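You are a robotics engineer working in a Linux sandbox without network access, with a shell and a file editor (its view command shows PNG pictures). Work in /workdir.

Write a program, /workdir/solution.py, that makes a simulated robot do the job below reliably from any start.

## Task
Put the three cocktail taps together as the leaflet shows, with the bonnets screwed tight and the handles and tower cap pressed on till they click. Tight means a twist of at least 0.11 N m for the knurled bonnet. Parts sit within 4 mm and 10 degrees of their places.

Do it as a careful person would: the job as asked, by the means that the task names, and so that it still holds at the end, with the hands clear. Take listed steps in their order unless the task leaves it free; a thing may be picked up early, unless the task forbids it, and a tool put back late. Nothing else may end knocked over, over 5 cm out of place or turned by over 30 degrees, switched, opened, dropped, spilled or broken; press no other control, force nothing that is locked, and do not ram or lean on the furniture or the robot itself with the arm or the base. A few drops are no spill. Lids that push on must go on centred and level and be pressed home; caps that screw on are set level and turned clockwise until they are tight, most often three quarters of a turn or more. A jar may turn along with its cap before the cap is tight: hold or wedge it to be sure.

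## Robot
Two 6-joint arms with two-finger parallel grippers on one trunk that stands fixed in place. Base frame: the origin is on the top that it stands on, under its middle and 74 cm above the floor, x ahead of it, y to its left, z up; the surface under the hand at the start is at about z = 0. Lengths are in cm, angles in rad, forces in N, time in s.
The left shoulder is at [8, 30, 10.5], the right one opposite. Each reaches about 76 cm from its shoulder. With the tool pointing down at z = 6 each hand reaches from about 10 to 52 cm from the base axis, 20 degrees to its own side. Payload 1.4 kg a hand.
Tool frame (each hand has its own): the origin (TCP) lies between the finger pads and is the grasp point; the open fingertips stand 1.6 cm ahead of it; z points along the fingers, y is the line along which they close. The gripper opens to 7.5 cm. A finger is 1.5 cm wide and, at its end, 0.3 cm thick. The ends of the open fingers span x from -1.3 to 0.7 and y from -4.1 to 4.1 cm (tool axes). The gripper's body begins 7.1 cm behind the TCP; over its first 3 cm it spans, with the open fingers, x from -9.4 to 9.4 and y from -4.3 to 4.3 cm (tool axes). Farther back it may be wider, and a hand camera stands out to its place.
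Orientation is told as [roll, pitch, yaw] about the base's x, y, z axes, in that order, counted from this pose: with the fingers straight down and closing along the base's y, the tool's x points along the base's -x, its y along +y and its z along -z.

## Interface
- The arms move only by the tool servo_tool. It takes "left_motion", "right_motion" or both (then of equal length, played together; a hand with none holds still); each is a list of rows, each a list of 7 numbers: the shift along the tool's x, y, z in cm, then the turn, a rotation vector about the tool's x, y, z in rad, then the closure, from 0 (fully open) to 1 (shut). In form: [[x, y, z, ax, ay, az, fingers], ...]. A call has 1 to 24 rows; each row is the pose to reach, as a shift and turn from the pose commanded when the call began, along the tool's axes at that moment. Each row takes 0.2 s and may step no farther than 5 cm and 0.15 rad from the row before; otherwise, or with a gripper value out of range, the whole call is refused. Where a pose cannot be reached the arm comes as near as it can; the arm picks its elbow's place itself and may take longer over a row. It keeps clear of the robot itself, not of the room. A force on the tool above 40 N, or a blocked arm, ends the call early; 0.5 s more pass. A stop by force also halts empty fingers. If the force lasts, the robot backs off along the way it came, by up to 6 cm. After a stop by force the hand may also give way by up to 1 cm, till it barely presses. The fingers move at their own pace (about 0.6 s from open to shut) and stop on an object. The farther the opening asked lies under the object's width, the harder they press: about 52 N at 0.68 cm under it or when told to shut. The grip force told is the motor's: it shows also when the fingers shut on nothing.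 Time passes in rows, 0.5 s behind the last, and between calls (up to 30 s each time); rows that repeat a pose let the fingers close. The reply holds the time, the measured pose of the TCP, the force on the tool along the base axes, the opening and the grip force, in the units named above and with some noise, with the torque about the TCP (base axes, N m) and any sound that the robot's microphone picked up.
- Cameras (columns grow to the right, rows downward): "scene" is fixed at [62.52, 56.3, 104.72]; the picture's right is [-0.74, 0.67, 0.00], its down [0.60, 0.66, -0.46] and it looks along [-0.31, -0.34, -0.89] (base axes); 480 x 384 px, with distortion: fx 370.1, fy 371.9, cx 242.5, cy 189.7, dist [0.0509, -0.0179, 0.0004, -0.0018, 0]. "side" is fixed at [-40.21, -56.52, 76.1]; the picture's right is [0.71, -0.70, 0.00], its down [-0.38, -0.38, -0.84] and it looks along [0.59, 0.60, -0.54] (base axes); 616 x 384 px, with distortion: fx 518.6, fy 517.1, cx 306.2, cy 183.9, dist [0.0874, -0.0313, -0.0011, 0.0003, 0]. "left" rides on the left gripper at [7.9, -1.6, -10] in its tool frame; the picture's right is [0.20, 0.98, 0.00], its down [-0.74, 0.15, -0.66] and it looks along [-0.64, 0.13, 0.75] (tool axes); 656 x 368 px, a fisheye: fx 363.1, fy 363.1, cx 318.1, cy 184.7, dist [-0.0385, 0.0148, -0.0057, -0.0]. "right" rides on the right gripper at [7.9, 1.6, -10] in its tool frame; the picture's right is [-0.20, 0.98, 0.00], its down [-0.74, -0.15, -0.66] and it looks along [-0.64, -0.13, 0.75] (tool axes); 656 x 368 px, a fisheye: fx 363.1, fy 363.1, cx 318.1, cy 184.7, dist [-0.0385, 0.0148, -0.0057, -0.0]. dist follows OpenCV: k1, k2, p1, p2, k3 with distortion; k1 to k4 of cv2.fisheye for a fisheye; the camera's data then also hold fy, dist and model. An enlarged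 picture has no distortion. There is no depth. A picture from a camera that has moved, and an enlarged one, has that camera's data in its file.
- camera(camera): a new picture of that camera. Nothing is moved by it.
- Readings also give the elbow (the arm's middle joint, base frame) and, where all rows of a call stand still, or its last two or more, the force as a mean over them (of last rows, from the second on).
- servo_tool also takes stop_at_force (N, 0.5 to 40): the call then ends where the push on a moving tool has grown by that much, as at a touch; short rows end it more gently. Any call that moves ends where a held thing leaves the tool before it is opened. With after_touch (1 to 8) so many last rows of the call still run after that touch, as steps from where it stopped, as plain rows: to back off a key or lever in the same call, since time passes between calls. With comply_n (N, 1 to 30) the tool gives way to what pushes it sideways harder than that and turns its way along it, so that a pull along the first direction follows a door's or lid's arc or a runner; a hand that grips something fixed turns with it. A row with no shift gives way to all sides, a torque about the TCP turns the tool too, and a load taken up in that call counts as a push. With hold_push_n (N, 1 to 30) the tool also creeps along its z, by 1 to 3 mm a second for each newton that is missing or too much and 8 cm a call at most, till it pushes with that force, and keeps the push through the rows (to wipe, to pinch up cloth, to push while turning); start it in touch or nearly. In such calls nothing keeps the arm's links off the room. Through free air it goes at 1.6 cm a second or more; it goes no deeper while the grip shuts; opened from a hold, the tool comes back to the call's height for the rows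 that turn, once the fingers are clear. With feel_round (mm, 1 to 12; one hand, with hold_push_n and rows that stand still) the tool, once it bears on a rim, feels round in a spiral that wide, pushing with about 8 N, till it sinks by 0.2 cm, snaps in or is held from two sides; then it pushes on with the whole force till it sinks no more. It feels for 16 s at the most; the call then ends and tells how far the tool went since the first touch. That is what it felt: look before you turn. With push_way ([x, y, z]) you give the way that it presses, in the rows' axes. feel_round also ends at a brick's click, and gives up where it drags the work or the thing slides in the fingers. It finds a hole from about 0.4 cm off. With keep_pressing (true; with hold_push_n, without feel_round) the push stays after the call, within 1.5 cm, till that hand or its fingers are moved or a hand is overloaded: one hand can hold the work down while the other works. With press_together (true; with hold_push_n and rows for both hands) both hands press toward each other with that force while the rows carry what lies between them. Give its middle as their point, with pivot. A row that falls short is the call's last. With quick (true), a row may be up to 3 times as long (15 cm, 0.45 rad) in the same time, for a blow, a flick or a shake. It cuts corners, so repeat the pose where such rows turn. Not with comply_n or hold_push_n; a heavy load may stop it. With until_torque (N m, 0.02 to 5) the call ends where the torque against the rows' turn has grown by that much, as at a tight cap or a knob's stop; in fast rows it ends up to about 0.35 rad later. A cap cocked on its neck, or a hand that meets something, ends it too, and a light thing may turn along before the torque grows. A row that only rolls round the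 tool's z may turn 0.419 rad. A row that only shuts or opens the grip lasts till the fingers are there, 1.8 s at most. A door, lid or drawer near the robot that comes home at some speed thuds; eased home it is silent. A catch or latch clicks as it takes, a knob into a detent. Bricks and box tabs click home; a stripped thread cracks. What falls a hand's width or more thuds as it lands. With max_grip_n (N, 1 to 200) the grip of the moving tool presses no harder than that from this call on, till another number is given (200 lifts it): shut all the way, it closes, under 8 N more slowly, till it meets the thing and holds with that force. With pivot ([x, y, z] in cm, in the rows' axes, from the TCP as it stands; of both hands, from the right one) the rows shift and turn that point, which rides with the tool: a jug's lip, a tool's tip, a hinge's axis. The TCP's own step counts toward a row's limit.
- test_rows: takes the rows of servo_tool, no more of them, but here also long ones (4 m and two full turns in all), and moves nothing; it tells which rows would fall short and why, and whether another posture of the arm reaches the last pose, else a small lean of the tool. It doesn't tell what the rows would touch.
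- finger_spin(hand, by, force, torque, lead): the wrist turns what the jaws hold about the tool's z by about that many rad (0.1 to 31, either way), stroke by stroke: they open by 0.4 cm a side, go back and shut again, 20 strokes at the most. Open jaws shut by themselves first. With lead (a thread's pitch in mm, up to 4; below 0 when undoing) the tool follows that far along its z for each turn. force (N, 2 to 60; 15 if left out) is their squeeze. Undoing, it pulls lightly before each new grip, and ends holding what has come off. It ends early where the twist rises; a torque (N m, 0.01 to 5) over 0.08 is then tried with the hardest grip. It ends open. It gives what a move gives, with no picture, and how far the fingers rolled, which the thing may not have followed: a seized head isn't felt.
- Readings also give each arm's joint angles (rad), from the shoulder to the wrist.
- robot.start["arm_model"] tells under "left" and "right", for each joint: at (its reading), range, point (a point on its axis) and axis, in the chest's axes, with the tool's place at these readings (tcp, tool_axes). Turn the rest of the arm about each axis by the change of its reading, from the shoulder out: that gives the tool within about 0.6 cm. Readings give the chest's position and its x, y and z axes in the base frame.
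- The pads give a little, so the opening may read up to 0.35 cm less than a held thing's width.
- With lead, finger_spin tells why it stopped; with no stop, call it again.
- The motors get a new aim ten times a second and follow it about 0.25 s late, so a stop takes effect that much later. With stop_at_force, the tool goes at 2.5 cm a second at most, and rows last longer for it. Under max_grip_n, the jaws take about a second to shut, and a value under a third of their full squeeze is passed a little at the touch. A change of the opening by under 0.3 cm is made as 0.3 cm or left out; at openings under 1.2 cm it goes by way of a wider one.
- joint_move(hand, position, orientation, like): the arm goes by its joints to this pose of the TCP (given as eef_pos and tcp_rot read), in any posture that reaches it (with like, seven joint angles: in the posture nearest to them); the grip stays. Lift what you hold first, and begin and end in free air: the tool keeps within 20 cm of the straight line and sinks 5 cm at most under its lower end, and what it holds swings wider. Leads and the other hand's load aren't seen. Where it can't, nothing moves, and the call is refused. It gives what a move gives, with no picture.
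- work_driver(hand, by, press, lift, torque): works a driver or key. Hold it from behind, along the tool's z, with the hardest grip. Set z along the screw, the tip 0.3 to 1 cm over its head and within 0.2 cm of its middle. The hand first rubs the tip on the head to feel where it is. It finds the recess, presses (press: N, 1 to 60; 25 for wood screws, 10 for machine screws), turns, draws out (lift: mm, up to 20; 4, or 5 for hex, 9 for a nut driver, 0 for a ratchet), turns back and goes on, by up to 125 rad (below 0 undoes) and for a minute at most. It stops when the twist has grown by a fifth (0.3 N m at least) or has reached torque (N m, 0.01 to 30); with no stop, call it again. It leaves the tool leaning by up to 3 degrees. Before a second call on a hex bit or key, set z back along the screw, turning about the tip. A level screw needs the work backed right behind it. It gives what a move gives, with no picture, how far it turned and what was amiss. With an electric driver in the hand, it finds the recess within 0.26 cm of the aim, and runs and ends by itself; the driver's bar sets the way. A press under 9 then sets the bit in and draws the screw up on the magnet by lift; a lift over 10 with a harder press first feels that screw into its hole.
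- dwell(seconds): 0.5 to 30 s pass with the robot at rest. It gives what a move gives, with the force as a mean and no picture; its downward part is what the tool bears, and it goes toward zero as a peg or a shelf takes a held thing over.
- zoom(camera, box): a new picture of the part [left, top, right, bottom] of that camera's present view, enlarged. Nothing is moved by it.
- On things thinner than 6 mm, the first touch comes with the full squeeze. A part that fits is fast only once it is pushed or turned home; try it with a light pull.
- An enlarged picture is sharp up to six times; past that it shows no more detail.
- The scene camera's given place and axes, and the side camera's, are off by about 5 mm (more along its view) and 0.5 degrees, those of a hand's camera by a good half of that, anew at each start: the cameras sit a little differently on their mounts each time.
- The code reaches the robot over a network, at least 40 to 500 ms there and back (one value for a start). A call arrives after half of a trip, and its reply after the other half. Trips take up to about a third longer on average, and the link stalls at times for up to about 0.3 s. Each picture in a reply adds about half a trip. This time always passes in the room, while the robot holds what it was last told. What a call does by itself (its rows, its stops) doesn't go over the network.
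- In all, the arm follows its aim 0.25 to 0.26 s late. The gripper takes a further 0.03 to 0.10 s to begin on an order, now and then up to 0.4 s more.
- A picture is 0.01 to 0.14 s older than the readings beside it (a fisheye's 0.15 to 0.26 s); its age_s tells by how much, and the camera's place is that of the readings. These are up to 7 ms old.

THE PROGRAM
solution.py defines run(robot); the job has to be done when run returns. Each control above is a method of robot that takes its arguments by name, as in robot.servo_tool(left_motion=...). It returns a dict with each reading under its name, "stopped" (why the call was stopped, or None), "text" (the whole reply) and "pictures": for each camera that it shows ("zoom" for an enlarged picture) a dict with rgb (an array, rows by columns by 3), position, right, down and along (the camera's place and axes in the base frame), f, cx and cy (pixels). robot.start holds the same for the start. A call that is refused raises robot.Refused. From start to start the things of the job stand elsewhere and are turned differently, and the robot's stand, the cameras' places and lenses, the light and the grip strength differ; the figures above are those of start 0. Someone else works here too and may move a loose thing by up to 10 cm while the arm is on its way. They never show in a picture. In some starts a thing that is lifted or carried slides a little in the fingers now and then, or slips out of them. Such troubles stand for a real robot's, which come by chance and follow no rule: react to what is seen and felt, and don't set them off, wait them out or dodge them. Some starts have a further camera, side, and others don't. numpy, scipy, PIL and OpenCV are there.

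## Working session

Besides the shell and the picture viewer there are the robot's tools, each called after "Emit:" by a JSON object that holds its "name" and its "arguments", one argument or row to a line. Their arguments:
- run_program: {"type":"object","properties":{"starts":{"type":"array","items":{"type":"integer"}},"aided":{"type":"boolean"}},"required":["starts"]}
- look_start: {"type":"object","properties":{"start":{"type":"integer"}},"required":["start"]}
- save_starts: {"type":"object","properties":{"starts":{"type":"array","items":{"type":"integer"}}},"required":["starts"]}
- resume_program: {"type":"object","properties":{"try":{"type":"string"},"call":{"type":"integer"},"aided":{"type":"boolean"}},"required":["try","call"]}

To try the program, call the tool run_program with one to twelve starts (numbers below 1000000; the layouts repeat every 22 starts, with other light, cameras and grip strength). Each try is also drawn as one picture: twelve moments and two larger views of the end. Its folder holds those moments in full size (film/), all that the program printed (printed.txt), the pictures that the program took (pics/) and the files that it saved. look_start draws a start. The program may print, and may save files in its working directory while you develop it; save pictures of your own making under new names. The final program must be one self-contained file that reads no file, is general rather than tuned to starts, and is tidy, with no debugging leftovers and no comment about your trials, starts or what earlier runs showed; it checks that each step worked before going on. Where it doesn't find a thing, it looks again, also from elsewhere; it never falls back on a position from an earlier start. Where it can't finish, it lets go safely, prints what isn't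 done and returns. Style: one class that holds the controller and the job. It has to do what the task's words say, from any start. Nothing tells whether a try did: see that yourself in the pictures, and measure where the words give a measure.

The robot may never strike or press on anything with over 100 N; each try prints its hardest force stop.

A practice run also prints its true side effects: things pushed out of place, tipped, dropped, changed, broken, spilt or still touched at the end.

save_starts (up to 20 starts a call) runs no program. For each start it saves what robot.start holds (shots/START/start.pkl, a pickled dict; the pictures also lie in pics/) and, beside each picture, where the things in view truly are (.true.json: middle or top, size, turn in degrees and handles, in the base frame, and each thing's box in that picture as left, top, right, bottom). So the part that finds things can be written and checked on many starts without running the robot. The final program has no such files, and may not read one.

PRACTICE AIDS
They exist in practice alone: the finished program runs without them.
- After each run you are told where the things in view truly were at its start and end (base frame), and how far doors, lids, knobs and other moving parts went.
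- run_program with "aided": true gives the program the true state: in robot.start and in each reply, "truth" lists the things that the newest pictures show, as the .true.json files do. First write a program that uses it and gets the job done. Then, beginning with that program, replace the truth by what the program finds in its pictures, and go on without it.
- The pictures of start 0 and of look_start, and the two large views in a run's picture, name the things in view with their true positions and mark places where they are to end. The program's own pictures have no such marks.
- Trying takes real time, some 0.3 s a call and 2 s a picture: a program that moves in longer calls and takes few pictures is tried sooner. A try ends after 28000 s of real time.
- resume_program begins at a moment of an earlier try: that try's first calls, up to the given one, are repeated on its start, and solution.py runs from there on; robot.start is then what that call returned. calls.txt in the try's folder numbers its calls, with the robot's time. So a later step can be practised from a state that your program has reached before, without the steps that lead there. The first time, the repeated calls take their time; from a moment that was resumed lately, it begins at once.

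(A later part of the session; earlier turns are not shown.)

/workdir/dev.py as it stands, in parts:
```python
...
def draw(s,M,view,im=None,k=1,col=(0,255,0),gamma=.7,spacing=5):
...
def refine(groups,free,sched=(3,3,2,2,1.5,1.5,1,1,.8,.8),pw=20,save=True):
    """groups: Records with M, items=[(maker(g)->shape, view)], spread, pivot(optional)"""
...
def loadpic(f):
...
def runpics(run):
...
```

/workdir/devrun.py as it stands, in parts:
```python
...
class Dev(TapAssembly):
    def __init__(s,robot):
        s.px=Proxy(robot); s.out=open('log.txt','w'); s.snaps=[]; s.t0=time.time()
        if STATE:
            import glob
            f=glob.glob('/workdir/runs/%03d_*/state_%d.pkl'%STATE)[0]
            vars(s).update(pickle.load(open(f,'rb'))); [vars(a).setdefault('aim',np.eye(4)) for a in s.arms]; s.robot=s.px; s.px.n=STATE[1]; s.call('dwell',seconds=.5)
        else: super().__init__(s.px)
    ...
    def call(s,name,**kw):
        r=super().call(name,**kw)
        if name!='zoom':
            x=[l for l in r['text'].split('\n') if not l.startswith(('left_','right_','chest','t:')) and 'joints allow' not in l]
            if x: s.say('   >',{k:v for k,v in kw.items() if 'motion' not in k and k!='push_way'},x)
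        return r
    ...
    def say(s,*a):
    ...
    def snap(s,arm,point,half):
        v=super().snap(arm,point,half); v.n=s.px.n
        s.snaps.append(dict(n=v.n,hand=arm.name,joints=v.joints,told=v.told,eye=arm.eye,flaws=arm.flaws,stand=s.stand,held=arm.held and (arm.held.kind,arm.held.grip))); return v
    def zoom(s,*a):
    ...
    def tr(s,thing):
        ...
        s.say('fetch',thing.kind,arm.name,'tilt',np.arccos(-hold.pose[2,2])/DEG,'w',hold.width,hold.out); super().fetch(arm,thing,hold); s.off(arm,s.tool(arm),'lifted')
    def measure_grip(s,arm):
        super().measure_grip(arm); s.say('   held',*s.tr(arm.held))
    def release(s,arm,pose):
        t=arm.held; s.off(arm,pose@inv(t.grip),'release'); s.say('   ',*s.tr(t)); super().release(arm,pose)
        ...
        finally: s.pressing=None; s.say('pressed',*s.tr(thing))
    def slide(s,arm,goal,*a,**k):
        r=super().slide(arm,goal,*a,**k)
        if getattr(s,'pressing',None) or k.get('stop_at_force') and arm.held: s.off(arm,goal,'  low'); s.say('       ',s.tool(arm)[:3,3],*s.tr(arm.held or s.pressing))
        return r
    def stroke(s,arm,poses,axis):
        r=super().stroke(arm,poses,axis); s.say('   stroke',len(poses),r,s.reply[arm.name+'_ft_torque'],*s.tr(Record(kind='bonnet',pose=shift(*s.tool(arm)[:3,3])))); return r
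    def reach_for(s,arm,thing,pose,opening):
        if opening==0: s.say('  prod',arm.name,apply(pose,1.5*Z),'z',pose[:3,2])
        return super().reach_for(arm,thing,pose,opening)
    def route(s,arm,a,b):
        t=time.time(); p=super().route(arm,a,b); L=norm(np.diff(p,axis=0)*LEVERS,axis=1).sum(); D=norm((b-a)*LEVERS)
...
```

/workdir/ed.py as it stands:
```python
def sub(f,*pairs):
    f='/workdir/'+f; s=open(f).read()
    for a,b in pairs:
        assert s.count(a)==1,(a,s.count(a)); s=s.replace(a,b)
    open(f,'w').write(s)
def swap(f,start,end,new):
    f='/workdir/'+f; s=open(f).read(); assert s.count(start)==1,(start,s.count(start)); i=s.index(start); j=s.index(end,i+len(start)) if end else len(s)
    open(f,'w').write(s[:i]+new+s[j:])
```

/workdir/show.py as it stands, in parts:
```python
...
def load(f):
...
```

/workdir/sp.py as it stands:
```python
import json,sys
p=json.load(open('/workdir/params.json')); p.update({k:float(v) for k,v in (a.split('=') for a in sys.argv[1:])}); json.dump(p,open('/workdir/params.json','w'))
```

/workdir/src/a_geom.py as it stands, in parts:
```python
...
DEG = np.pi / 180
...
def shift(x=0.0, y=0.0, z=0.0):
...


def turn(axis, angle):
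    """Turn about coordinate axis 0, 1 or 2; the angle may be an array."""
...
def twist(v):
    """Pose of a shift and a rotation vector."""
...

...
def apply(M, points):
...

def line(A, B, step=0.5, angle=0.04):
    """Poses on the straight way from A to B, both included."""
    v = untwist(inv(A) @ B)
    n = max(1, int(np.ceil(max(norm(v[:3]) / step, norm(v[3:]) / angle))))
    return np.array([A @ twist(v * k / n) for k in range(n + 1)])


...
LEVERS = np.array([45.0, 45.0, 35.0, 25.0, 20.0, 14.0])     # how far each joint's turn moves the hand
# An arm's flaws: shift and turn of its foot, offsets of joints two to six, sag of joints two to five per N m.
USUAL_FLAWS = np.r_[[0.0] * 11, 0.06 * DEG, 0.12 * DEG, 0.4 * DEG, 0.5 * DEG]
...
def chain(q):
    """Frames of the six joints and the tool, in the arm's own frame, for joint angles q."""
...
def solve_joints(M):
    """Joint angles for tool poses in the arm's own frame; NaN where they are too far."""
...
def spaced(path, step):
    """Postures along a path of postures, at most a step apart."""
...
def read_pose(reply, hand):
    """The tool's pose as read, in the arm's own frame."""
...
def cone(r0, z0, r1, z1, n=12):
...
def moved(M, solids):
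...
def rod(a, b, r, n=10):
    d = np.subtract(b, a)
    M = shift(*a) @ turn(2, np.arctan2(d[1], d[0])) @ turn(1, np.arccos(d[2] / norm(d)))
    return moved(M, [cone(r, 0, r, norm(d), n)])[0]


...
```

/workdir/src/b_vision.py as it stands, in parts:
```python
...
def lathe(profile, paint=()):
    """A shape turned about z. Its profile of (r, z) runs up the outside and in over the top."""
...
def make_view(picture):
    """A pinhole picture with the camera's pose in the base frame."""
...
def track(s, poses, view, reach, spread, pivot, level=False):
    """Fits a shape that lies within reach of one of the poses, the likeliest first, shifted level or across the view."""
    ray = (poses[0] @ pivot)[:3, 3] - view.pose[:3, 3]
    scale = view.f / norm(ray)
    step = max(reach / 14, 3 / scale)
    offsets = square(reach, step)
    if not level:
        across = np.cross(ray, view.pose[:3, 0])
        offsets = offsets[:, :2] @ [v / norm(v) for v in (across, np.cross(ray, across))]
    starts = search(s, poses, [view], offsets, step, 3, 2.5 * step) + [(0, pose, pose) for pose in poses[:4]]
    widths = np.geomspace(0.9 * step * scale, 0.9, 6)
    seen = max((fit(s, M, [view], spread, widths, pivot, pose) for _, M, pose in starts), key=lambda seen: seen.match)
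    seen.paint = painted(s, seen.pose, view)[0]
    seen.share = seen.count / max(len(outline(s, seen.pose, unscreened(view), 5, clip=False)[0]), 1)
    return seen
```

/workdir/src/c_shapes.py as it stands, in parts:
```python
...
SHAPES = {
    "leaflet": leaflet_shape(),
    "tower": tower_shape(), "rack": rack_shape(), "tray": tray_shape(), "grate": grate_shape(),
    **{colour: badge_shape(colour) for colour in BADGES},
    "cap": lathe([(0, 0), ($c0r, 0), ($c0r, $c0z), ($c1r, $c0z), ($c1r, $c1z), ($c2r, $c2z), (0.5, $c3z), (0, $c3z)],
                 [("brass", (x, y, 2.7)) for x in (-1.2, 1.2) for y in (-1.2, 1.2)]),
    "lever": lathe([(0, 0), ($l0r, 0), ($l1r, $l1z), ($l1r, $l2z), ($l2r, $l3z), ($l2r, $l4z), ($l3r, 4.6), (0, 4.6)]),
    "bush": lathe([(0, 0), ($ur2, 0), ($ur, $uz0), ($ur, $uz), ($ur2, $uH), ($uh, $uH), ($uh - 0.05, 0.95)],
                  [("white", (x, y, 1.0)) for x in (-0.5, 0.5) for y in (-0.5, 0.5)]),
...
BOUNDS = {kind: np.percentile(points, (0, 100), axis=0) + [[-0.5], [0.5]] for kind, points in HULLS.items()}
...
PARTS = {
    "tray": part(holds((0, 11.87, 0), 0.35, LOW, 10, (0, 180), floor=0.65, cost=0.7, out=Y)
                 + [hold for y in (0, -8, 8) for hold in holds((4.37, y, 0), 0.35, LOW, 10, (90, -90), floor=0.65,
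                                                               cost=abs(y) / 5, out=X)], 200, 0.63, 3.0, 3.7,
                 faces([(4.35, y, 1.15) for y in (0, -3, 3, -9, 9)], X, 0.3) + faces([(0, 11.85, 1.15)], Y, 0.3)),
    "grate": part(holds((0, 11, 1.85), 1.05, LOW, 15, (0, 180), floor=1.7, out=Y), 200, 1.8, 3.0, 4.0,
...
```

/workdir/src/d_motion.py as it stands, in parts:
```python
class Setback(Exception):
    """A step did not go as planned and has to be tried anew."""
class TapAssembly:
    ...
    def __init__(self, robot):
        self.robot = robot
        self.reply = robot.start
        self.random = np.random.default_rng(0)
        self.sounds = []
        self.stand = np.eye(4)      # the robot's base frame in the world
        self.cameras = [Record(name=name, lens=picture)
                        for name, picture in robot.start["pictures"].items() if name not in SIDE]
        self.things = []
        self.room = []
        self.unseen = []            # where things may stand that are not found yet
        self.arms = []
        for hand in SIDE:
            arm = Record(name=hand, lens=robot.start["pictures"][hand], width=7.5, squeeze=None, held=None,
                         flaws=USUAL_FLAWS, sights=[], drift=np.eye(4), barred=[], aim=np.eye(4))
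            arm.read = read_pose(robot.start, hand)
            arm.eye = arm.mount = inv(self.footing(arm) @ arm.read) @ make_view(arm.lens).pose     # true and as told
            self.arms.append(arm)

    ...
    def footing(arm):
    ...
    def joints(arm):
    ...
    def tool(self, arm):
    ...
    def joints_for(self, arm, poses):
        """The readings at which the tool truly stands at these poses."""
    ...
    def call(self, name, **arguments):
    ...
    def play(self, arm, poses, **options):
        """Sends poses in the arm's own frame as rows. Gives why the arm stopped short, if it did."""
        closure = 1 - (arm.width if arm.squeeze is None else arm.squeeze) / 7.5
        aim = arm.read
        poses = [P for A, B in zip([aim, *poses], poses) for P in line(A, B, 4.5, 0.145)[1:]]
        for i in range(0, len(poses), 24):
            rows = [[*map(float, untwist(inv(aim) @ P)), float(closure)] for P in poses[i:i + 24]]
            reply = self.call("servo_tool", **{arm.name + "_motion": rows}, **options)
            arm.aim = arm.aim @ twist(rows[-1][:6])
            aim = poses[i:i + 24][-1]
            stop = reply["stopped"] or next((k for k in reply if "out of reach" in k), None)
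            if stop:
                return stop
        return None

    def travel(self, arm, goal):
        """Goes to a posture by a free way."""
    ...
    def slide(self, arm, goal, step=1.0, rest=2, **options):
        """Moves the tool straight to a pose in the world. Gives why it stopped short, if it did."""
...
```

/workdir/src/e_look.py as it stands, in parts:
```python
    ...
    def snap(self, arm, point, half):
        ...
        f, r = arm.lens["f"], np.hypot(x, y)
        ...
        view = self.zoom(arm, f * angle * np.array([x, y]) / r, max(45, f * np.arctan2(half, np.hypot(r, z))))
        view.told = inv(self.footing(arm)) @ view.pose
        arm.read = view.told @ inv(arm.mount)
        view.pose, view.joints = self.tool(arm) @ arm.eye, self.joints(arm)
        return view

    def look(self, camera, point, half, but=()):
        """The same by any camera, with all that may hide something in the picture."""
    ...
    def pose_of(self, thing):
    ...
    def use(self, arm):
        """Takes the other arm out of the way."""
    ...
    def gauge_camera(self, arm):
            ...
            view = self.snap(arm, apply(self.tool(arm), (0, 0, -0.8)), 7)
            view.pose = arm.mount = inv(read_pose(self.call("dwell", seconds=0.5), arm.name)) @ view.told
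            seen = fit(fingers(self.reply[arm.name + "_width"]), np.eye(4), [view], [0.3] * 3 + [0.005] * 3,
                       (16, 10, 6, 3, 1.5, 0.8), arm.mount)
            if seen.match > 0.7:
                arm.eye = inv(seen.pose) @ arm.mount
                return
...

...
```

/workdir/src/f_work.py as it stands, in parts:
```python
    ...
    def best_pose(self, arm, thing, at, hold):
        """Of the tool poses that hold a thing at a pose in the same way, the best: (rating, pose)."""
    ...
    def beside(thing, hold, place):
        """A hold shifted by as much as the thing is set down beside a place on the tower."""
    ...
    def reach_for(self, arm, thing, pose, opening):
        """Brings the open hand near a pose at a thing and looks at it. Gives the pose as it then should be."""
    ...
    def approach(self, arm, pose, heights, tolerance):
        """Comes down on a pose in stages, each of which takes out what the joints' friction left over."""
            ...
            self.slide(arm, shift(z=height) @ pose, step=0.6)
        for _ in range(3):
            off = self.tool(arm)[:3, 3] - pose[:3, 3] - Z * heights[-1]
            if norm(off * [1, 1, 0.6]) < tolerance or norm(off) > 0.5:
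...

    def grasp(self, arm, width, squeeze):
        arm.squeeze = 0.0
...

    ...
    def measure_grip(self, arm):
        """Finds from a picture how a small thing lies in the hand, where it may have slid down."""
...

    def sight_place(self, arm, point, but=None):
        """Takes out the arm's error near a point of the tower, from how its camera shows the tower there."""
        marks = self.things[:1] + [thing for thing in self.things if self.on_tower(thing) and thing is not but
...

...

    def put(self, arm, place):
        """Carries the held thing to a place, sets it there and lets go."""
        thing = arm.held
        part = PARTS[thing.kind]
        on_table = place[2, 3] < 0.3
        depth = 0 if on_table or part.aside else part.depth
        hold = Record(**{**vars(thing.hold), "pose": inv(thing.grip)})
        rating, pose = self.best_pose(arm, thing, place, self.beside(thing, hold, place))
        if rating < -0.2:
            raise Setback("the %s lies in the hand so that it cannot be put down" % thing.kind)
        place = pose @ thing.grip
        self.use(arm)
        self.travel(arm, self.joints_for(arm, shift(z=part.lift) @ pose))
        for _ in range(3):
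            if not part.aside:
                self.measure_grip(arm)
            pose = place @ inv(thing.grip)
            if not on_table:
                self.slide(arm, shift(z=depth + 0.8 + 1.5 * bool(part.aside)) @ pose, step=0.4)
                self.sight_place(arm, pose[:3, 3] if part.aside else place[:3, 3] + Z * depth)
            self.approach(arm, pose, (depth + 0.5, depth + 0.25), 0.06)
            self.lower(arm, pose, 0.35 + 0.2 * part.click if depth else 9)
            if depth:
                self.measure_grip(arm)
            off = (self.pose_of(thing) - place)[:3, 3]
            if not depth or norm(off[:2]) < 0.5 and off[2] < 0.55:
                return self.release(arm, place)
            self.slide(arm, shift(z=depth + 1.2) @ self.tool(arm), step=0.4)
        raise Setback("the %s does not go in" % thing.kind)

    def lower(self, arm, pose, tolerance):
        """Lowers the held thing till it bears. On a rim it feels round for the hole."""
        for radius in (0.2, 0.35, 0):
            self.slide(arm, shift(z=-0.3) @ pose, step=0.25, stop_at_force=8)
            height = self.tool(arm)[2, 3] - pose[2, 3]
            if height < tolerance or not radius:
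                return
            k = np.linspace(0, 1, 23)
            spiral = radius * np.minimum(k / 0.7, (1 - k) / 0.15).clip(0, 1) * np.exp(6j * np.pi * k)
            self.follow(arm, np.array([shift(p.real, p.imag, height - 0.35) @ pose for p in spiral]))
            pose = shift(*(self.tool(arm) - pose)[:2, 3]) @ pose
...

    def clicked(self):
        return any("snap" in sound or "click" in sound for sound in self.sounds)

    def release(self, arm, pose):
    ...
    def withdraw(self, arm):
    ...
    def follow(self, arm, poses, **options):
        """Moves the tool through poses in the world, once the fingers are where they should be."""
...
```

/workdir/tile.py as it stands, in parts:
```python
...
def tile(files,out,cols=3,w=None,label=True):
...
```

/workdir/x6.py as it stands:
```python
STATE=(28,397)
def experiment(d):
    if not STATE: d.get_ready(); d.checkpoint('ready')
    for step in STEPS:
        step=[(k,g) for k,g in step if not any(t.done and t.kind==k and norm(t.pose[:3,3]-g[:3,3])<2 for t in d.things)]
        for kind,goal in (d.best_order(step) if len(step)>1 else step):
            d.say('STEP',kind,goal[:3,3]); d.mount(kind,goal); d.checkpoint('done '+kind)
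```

View /workdir/view/a.png

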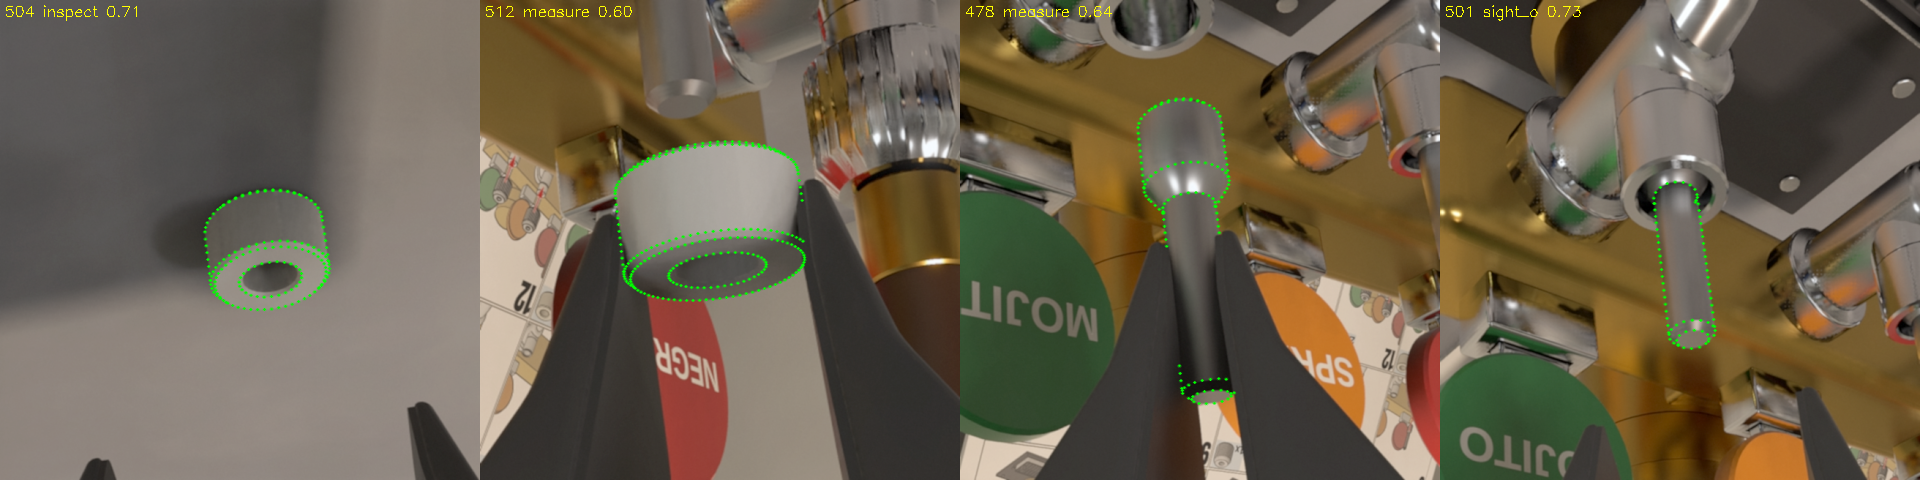

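```bash
cd /workdir; cat > e1.py <<'E'
from ed import sub, swap
sub('src/c_shapes.py',
 ('''lathe([(0, 0), ($ur2, 0), ($ur, $uz0), ($ur, $uz), ($ur2, $uH), ($uh, $uH), ($uh - 0.05, 0.95)],''',
  '''lathe([(0, 0), ($ur2, 0), ($ur, $uz0), ($ur3, $uH), ($uh, $uH), ($uh, 0.9)],'''))
sub('src/e_look.py',
 ('''        view.told = inv(self.footing(arm)) @ view.pose
        arm.read = view.told @ inv(arm.mount)
''',''),
 ('''            view.pose = arm.mount = inv(read_pose(self.call("dwell", seconds=0.5), arm.name)) @ view.told
''','''            view.pose = arm.eye
'''),
 ('(16, 10, 6, 3, 1.5, 0.8), arm.mount)','(16, 10, 6, 3, 1.5, 0.8), arm.eye)'),
 ('arm.eye = inv(seen.pose) @ arm.mount','arm.eye = inv(seen.pose) @ arm.eye'))
sub('src/d_motion.py',('arm.eye = arm.mount = inv(self.footing(arm) @ arm.read) @ make_view(arm.lens).pose     # true and as told','arm.eye = inv(self.footing(arm) @ arm.read) @ make_view(arm.lens).pose      # the camera in the tool frame'))
sub('devrun.py',('told=v.told,',''))
E
python3 e1.py; python3 sp.py ur2=0.93 ur=0.95 uz0=0.1 ur3=0.85 uh=0.48 >/dev/null; cat > h2.py <<'E'
from dev import *
kind=sys.argv[1]; free=sys.argv[2].split(','); G=[]
def top(s): return round(max(c[1][2] for c in s.cones),1) if s.cones else None
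for run in sorted(glob.glob('runs/02[2-9]*')+glob.glob('runs/0[3-9]*')):
    try: L,P=runpics(run)
    except Exception: continue
    for F in L['fits']:
        s=F['s']
        if len(s.solids)<8 and top(s)==top(SHAPES[kind]) and F['match']>.5 and norm(F['C'][:3,3]-F['M'][:3,3])<25 and F['who'] in('inspect','measure_grip','sight_on_tower'):
            v=loadpic(P[F['n']]); v.pose=F['C']; v.screens=F['screens']; c=shift(*BOUNDS[kind].mean(0))
            M=F['M']
            G.append(Record(M=M,M00=M,items=[(lambda g:g['SHAPES'][kind],v)],spread=[.5,.5,.5,.02,.02,.001],pivot=c,v=v,n=(run[5:],F['n'],F['who'][:7])))
G=G[::1+len(G)//16]
g=refine(G,free,sched=(6,4,3,3,2,2,1.5,1.5,1,1,.8,.8),pw=5)
ims=[]
for x in G:
    d=(x.M@x.pivot-x.M00@x.pivot)[:3,3]; ray=(x.M@x.pivot-x.v.pose)[:3,3]
    print(x.n,x.M[:3,3].round(2),(x.M[:2,2]/DEG).round(1),'deeper mm',round(10*d@ray/norm(ray),1)); k=450/max(x.v.size); ims.append(draw(g['SHAPES'][kind],x.M,x.v,k=k,spacing=9/k))
tile(ims[:4],'view/a.png',4)
E
python3 h2.py bush ur2,uz0,ur3,uh
```

```text
{'ur2': 0.989, 'uz0': 1.0, 'ur3': 0.949, 'uh': 0.517}
[0.68 0.74 0.63 0.59 0.61 0.71 0.59 0.58 0.66 0.66]
('025_start0', 279, 'inspect') [-27.74 -15.29  -0.42] [-0.2 -0.7] deeper mm 8.0
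('025_start0', 287, 'measure') [-9.3   7.84 23.67] [-0.4  0. ] deeper mm 6.9
('025_start0', 298, 'sight_o') [-9.74  7.68 19.26] [ 1.8 -0.3] deeper mm 5.3
('025_start0', 469, 'inspect') [-29.28  -4.04  -0.13] [-1.8 -1.4] deeper mm 7.0
('025_start6', 281, 'inspect') [-10.14 -22.81  -0.48] [-1.7 -1. ] deeper mm 6.6
('025_start6', 288, 'measure') [-9.39  7.45 23.8 ] [ 0.2 -0.1] deeper mm 7.0
('025_start6', 301, 'sight_o') [-9.83  7.67 19.26] [ 1.7 -0.1] deeper mm 5.1
('029_start0', 504, 'inspect') [-29.29  -4.07  -0.13] [-1.8 -1.5] deeper mm 6.9
('029_start0', 512, 'measure') [-10.     0.06  23.62] [-0.2  0.2] deeper mm 7.0
('029_start0', 525, 'measure') [-9.59  1.12 22.34] [-0.   0.9] deeper mm 7.1
```

View /workdir/view/a.png

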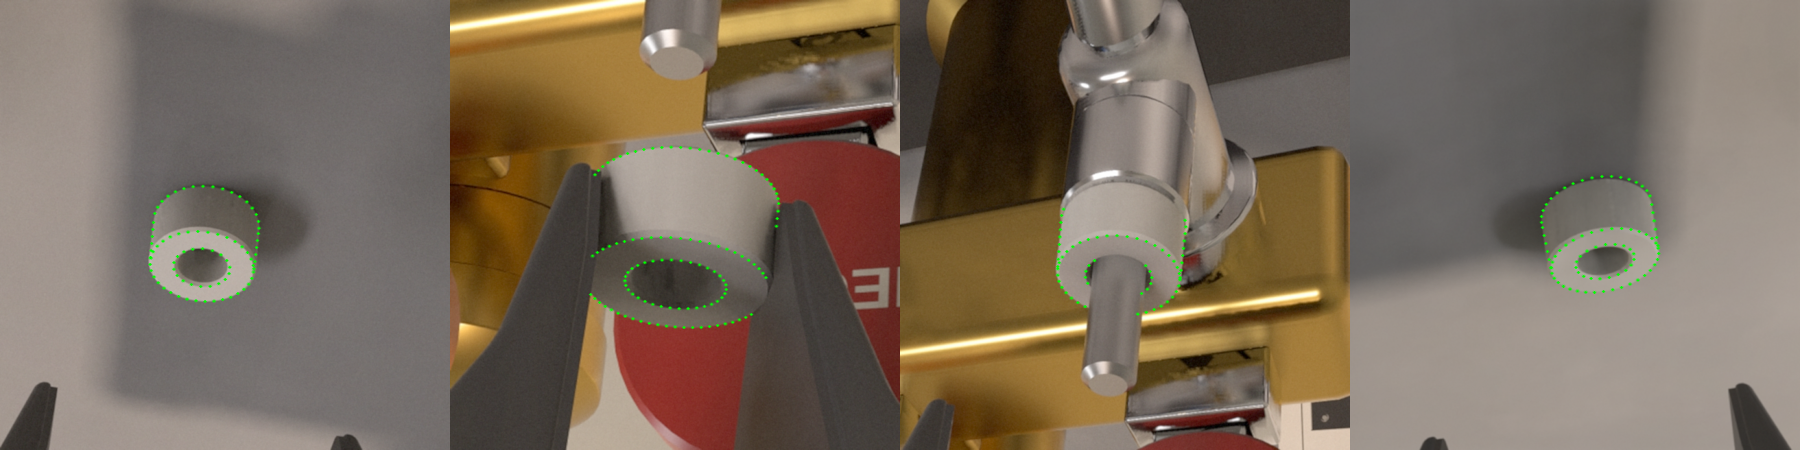

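```bash
cd /workdir; cat > e1.py <<'E'
from ed import sub, swap
sub('src/c_shapes.py',
 ('''lathe([(0, 0), ($ur2, 0), ($ur, $uz0), ($ur3, $uH), ($uh, $uH), ($uh, 0.9)],''',
  '''lathe([(0, 0), ($ur, 0), ($ur3, $uz), ($ur2, $uH), ($uh, $uH), ($uh, 0.9)],'''))
E
python3 e1.py; python3 sp.py ur2=0.83 ur=0.95 uz=0.93 ur3=0.89 uh=0.49 >/dev/null; python3 h2.py bush ur2,uz,ur3,uh
```

```text
{'ur2': 0.924, 'uz': 0.669, 'ur3': 0.96, 'uh': 0.505}
[0.68 0.72 0.64 0.58 0.63 0.71 0.62 0.58 0.63 0.65]
('025_start0', 279, 'inspect') [-27.79 -14.88  -0.08] [-0.2 -0.8] deeper mm 2.7
('025_start0', 287, 'measure') [-9.54  7.93 23.8 ] [-0.6  0.1] deeper mm 4.0
('025_start0', 298, 'sight_o') [-10.02   7.8   19.52] [ 1.4 -0.3] deeper mm 1.3
('025_start0', 469, 'inspect') [-29.24  -4.47   0.13] [-1.7 -1. ] deeper mm 2.1
('025_start6', 281, 'inspect') [-10.38 -22.5   -0.14] [-0.4 -1.3] deeper mm 1.5
('025_start6', 288, 'measure') [-9.6   7.53 23.92] [-0.1  0.1] deeper mm 4.4
('025_start6', 301, 'sight_o') [-10.23   7.87  19.56] [ 1.8 -0.1] deeper mm -0.4
('029_start0', 504, 'inspect') [-29.24  -4.48   0.12] [-1.7 -1.2] deeper mm 2.2
('029_start0', 512, 'measure') [-10.1   -0.13  23.69] [-0.2 -0.1] deeper mm 4.6
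('029_start0', 525, 'measure') [-9.69  0.92 22.42] [-0.1  0.7] deeper mm 4.7
```

View /workdir/view/a.png

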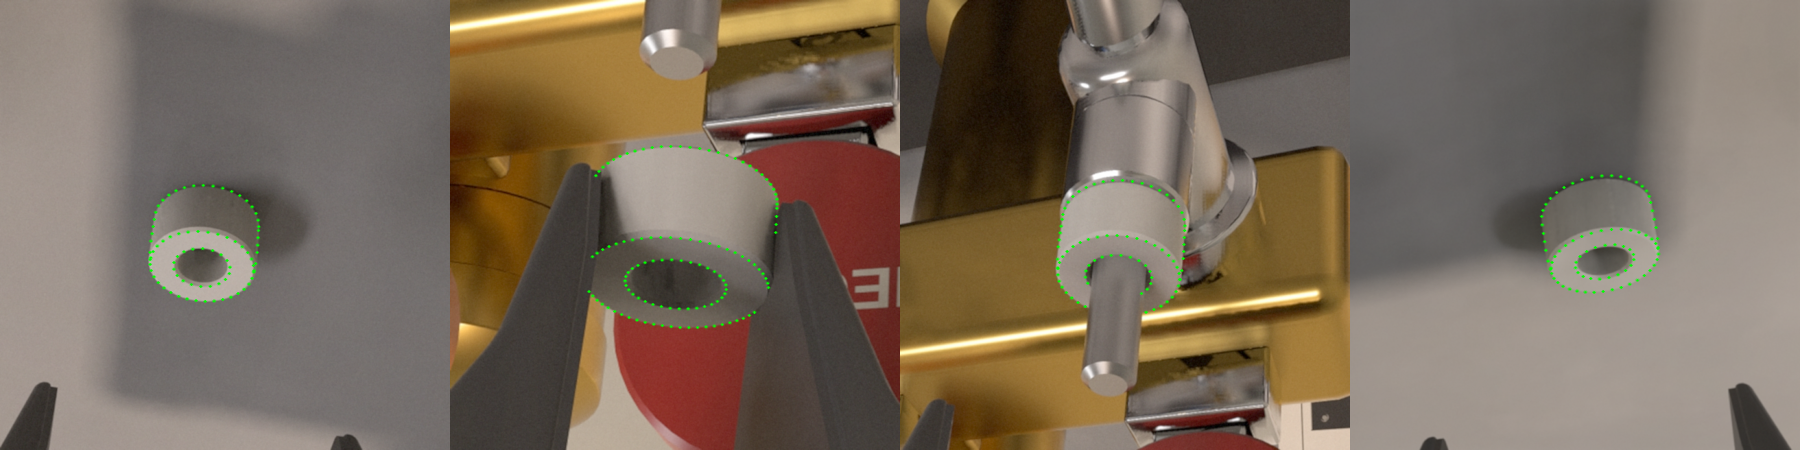

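```bash
cd /workdir; cat > k1.py <<'E'
from dev import *
def jac(q):
    F=chain(q); p=F[6][:3,3]
    ax=[F[i][:3,a] for i,a in enumerate((2,1,1,1,0,2))]
    return np.array([np.r_[np.cross(a,p-F[i][:3,3])/100,a] for i,a in enumerate(ax)]).T
L=pickle.load(open('runs/'+sys.argv[1]+'/log.pkl','rb')); log={e[0]:e for e in L['log']}; h=sys.argv[2]; a,b=map(int,sys.argv[3:5])
aim=read_pose(log[a][3],h)
for n in range(a+1,b+1):
    _,name,kw,r=log[n]
    if name!='servo_tool': continue
    aim=aim@twist(kw[h+'_motion'][-1][:6]); q=solve_joints(read_pose(r,h)); F=np.r_[r.get(h+'_mean force',r[h+'_wrist_force']),r[h+'_ft_torque']]
    print(n,'dq',((solve_joints(aim)-q)/DEG).round(1),'tau',(-jac(q).T@F).round(2),'F',F[:3],'lever',(-jac(q)[2]).round(2))
E
python3 k1.py 029_start0 right 430 442
```

```text
431 dq [ 0.1 -0.3  0.1  0.3  0.1 -0.1] tau [-0.21  0.47  1.15  0.81  0.06 -0.01] F [1.04 3.01 2.26] lever [-0.    0.51  0.45  0.21 -0.    0.  ]
432 dq [ 0.1 -0.3  0.1  1.3  0.2 -0.1] tau [ 0.06  1.04  1.83  1.2   0.   -0.05] F [1.79 3.38 3.49] lever [-0.    0.51  0.45  0.21 -0.    0.  ]
433 dq [ 0.1  0.  -0.1  2.2  0.3  0.1] tau [ 0.13  0.99  0.96  0.47 -0.04  0.02] F [0.41 0.17 2.06] lever [-0.    0.51  0.45  0.21 -0.    0.  ]
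434 dq [ 0.1  0.4 -0.5  3.4  0.3  0.4] tau [-0.09  1.54  2.03  1.17  0.06  0.01] F [1.16 2.5  4.16] lever [-0.    0.51  0.45  0.21 -0.    0.  ]
435 dq [-0.1  0.5 -0.4  4.  -0.2  0.6] tau [ 0.19  2.31  2.08  0.97 -0.07  0.04] F [ 0.41 -0.08  4.56] lever [-0.    0.51  0.45  0.21 -0.01  0.  ]
436 dq [-0.1  0.3  0.2  4.3 -0.5  0.4] tau [ 0.03  1.88  1.16  0.36 -0.02 -0.01] F [-0.88 -2.    2.72] lever [-0.    0.51  0.45  0.21 -0.01  0.  ]
437 dq [ 0.   0.2  0.2  5.7 -0.1  0.2] tau [-0.26  3.22  3.48  1.86  0.05  0.02] F [0.72 2.5  7.16] lever [-0.    0.51  0.45  0.21 -0.    0.  ]
438 dq [0.1 0.3 0.3 6.2 0.  0.2] tau [-0.07  2.77  2.16  0.93 -0.02 -0.01] F [-0.74 -1.14  4.71] lever [-0.    0.51  0.45  0.21 -0.    0.  ]
439 dq [0.1 0.3 0.4 7.1 0.1 0.2] tau [ 0.17  3.19  2.6   1.16 -0.07 -0.03] F [-0.19 -1.09  5.62] lever [-0.    0.51  0.45  0.21 -0.    0.  ]
440 dq [0.1 0.4 0.1 8.4 0.2 0.2] tau [-0.12  3.78  3.82  2.   -0.   -0.02] F [0.57 1.75 7.82] lever [-0.    0.51  0.45  0.21 -0.    0.  ]
441 dq [ 0.   0.8 -0.3  9.3  0.1  0.2] tau [-0.    4.01  3.66  1.8  -0.01  0.01] F [0.17 0.17 7.61] lever [-0.    0.51  0.45  0.21 -0.01  0.  ]
442 dq [-0.1 -0.  -0.1  0.3 -0.2  0. ] tau [-0.31  0.49  1.02  0.71  0.11 -0.05] F [0.6 2.5 2. ] lever [-0.    0.51  0.45  0.21 -0.01  0.  ]
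```

```bash
cd /workdir; python3 sp.py ur2=0.91 ur=0.95 uz=0.96 ur3=0.95 uh=0.5 >/dev/null; cat > e1.py <<'E'
from ed import sub, swap
sub('src/d_motion.py',
 ('''            arm.aim = arm.aim @ twist(rows[-1][:6])
''',''),(', aim=np.eye(4))',')'))
sub('src/a_geom.py',
 ('# An arm\'s flaws:','STIFFNESS = np.array([200.0, 200.0, 200.0, 10.0, 10.0, 10.0])     # N m per rad that a joint lags\n# An arm\'s flaws:'),
 ('''def line(A, B,''','''def aimed(a, b):
    """A pose at point a whose z points at b."""
    d = np.subtract(b, a)
    return shift(*a) @ turn(2, np.arctan2(d[1], d[0])) @ turn(1, np.arccos(d[2] / norm(d)))


def line(A, B,'''),
 ('''    d = np.subtract(b, a)
    M = shift(*a) @ turn(2, np.arctan2(d[1], d[0])) @ turn(1, np.arccos(d[2] / norm(d)))
    return moved(M, [cone(r, 0, r, norm(d), n)])[0]''','''    return moved(aimed(a, b), [cone(r, 0, r, norm(np.subtract(b, a)), n)])[0]'''))
swap('src/f_work.py','        for _ in range(3):\n            off = self.tool','    def grasp','''        pose = shift(z=heights[-1]) @ pose
        for _ in range(3):
            off = (self.tool(arm) - pose)[:3, 3]
            if norm(off * [1, 1, 0.4]) < tolerance or norm(off) > 0.5:
                return
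            self.slide(arm, shift(z=np.clip(off[2], -0.1, 0.1)) @ pose)

''')
swap('src/f_work.py','    def sight_place(','        """Takes out','''    def cross_view(self, arm):
        """The hand's camera tells badly how far from it the held thing is. A camera of the room tells that better."""
        thing = arm.held
        lo, hi = BOUNDS[thing.kind]
        pose = self.pose_of(thing)
        ray = aimed(pose[:3, 3], (self.tool(arm) @ arm.eye)[:3, 3])
        way = ray[:3, 2]
        for camera in self.cameras:
            if abs(aimed(pose[:3, 3], camera.pose[:3, 3])[:3, 2] @ way) < 0.8:
                seen = track(SHAPES[thing.kind], [shift(*k * way) @ pose for k in (0, -0.25, 0.25)],
                             self.look(camera, apply(pose, (lo + hi) / 2), norm(hi - lo) / 2, [thing]), 0.1,
                             [0.03, 0.03, 0.4] + [0.001] * 3, inv(pose) @ ray)
                off = (inv(ray) @ seen.pose)[:3, 3]
                if seen.match > 0.55 and seen.share > 0.3 and norm(off[:2]) < 0.15 and abs(off[2]) < 0.6:
                    thing.grip = inv(self.tool(arm)) @ shift(*off[2] * way) @ pose
                    return

    def sight_place(self, arm, point, but=None):
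''')
swap('src/f_work.py','    def put(self, arm, place):','    def clicked(self):','''    def put(self, arm, place):
        """Carries the held thing to a place, sets it there and lets go."""
        thing = arm.held
        part = PARTS[thing.kind]
        hold = Record(**{**vars(thing.hold), "pose": inv(thing.grip)})
        rating, pose = self.best_pose(arm, thing, place, self.beside(thing, hold, place))
        if rating < -0.2:
            raise Setback("the %s lies in the hand so that it cannot be put down" % thing.kind)
        place = pose @ thing.grip
        self.use(arm)
        self.travel(arm, self.joints_for(arm, shift(z=part.lift) @ pose))
        if place[2, 3] > 10:
            self.insert(arm, place)
        else:
            if not part.aside:
                self.measure_grip(arm)
            elif place[2, 3] > 0.3:
                self.sight_place(arm, pose[:3, 3])
            pose = place @ inv(thing.grip)
            self.approach(arm, pose, (1.5, 0.5, 0.25), 0.08)
            self.slide(arm, shift(z=-0.25) @ pose, step=0.25, stop_at_force=8)
        self.release(arm, place)

    def insert(self, arm, place):
        """Lowers the held thing into or onto its place. If it stays on a rim, it is tried a little nearer and farther."""
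        thing = arm.held
        depth = PARTS[thing.kind].depth
        for farther in (0, 0.15, -0.15, 0.3, -0.3):
            self.measure_grip(arm)
            self.slide(arm, shift(z=depth + 0.8) @ place @ inv(thing.grip), step=0.4)
            self.sight_place(arm, place[:3, 3] + Z * depth)
            self.cross_view(arm)
            pose = place @ inv(thing.grip)
            pose = shift(*farther * pose[:2, 2] / norm(pose[:2, 2])) @ pose
            self.approach(arm, pose, (depth + 0.5, depth + 0.25), 0.06)
            self.lower(arm, pose)
            self.measure_grip(arm)
            off = (self.pose_of(thing) - place)[:3, 3]
            if norm(off[:2]) < 0.6 and off[2] < 0.55:
                return
            self.slide(arm, shift(*(self.tool(arm) - pose)[:2, 3], depth + 0.8) @ pose, step=0.4)
        raise Setback("the %s does not go in" % thing.kind)

    def lower(self, arm, pose):
        """Lowers the held thing till it bears. Where that is too early, it feels round for the hole."""
        self.slide(arm, shift(z=-0.3) @ pose, step=0.25, stop_at_force=10)
        height = self.tool(arm)[2, 3] - pose[2, 3]
        if height > 0.45:
            k = np.linspace(0, 1, 23)
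            spiral = 0.4 * np.minimum(k / 0.6, (1 - k) / 0.3).clip(0, 1) * np.exp(6j * np.pi * k)
            self.follow(arm, np.array([shift(p.real, p.imag, height - 0.5) @ pose for p in spiral]))
            self.slide(arm, shift(z=-0.3) @ pose, step=0.25, stop_at_force=10)

    def press_home(self, thing):
        """Presses on a thing's top with the shut fingers, harder and harder, till it clicks.
        The soft joints are aimed beyond their places by just so much that the push is straight down."""
        prod = self.prod(thing, Z * (BOUNDS[thing.kind][1, 2] - 0.5), -Z, 0, 75 if thing.kind == "handle" else 20)
        arm = prod.arm
        pose = self.reach_for(arm, thing, prod.begin, 0)
        self.approach(arm, pose, (0, -0.4), 0.1)
        aim = slack = self.joints(arm)
        give = (chain(aim)[6][2, 3] - chain(aim + 0.01 * np.eye(6))[6][:, 2, 3]) / STIFFNESS
        for force in range(0, 32, 4):
            height = self.tool(arm)[2, 3] - pose[2, 3]
            if self.clicked() or height < -1.3 - 0.1 * force:
                break
            last, aim = aim, aim + 4 * give + self.joints_for(arm, shift(z=height) @ pose) - self.joints(arm)
            if self.play(arm, [*arm.read @ inv(chain(last)[6]) @ chain(np.linspace(last, aim, 4)[[1, 2, 3, 3]])[6]]):
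                break
        else_pose = arm.read @ inv(chain(aim)[6]) @ chain(np.linspace(aim, slack, 6))[6]
        self.play(arm, [*else_pose])
        self.withdraw(arm)
        if not self.clicked():
            raise Setback("the %s did not click" % thing.kind)

''')
sub('src/f_work.py',('''        else_pose = arm.read @ inv(chain(aim)[6]) @ chain(np.linspace(aim, slack, 6))[6]
        self.play(arm, [*else_pose])
''','''        self.shift_aim(arm, aim, slack)
'''),('''            if self.play(arm, [*arm.read @ inv(chain(last)[6]) @ chain(np.linspace(last, aim, 4)[[1, 2, 3, 3]])[6]]):
                break
''','''            if self.shift_aim(arm, last, aim):
                slack = aim
                break
'''),('''    def clicked(self):''','''    def shift_aim(self, arm, old, new):
        """Moves the posture that the arm aims for, wherever it stands itself."""
        return self.play(arm, [*arm.read @ inv(chain(old)[6]) @ chain(spaced([old, new], 0.8))[6]])

    def clicked(self):'''))
sub('devrun.py',("[vars(a).setdefault('aim',np.eye(4)) for a in s.arms]; ",""),
 ('''    def slide(s,arm,goal,*a,**k):
        r=super().slide(arm,goal,*a,**k)
        if getattr(s,'pressing',None) or k.get('stop_at_force') and arm.held: s.off(arm,goal,'  low'); s.say('       ',s.tool(arm)[:3,3],*s.tr(arm.held or s.pressing))
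        return r
''','''    def slide(s,arm,goal,*a,**k):
        r=super().slide(arm,goal,*a,**k)
        if k.get('stop_at_force') and arm.held: s.off(arm,goal,'  low'); s.say('       ',*s.tr(arm.held))
        return r
    def shift_aim(s,arm,old,new):
        r=super().shift_aim(arm,old,new); s.say('   push',s.tool(arm)[:3,3],s.tool(arm)[:3,2],s.reply[arm.name+'_wrist_force'],*s.tr(s.pressing)); return r
    def cross_view(s,arm):
        a=s.pose_of(arm.held); super().cross_view(arm); b=s.pose_of(arm.held); c=BOUNDS[arm.held.kind].mean(0)
        s.say('CROSS',arm.held.kind,arm.name,'hand',apply(a,c),'both',apply(b,c),'z',s.tool(arm)[:2,2],*s.tr(arm.held))
'''),
 ("        if name!='zoom':\n","        if name!='zoom':\n            r['text']=r['text'].replace('the force on the tool changed by as much as was asked','FORCE').replace(\"; the commanded pose now lies on the row's line, as far along as the tool got\",'')\n"),
 ("    def measure_grip(s,arm):\n        super().measure_grip(arm); s.say('   held',*s.tr(arm.held))\n",""))
sub('src/b_vision.py',('''    seen.paint = painted''','''    seen.paint = painted'''))
E
python3 e1.py; grep -n "def truths" dev.py >/dev/null; python3 build.py devrun.py x6.py
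```

```text
1762 lines
```

```bash
cd /workdir && ls && wc -l src/* && cat x6.py && cat build.py && ls runs | tail -5
```

```text
build.py
chk1.py
dev.py
devrun.py
e1.py
ed.py
f1.py
f2.py
f3.py
f4.py
f5.py
g1.py
g2.py
h1.py
h2.py
insp.py
k1.py
k2.py
kin.py
lg.sh
lib0.py
mk.sh
old
params.json
pics
refine.py
runs
shots
show.py
solution.py
sp.py
src
start0
study.py
study2.py
sv.py
sv_leaflet,rack_19.pkl
sv_tray,grate,cap,bonnet,bush_20.pkl
svs.py
t1.pkl
t1.py
t2.pkl
t2.py
t3.py
t3_3.pkl
t3_6.pkl
t4.py
t5.py
t6.py
t7.py
tile.py
tl.py
tower.py
towers.pkl
view
vis.py
x1.py
x2.py
x3.py
x4.py
x5.py
x6.py
  202 src/a_geom.py
  290 src/b_vision.py
  182 src/c_shapes.py
  222 src/d_motion.py
  130 src/e_look.py
  137 src/e_more.py
  414 src/f_work.py
   60 src/g_job.py
 1637 total
STATE=(28,397)
def experiment(d):
    if not STATE: d.get_ready(); d.checkpoint('ready')
    for step in STEPS:
        step=[(k,g) for k,g in step if not any(t.done and t.kind==k and norm(t.pose[:3,3]-g[:3,3])<2 for t in d.things)]
        for kind,goal in (d.best_order(step) if len(step)>1 else step):
            d.say('STEP',kind,goal[:3,3]); d.mount(kind,goal); d.checkpoint('done '+kind)
import sys,re,json,glob
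par=json.load(open('/workdir/params.json'))
src=''.join(open(f).read() for f in sorted(glob.glob('/workdir/src/*.py')))
src=re.sub(r'\$(\w+)',lambda m:repr(round(float(par[m.group(1)]),2)),src)
for f in sys.argv[1:]: src+='\n'+open('/workdir/'+f).read()
open('/workdir/solution.py','w').write(src); compile(src,'solution.py','exec'); print(src.count('\n'),'lines')
025_start6
026_start0
027_start0
028_start0
029_start0
```

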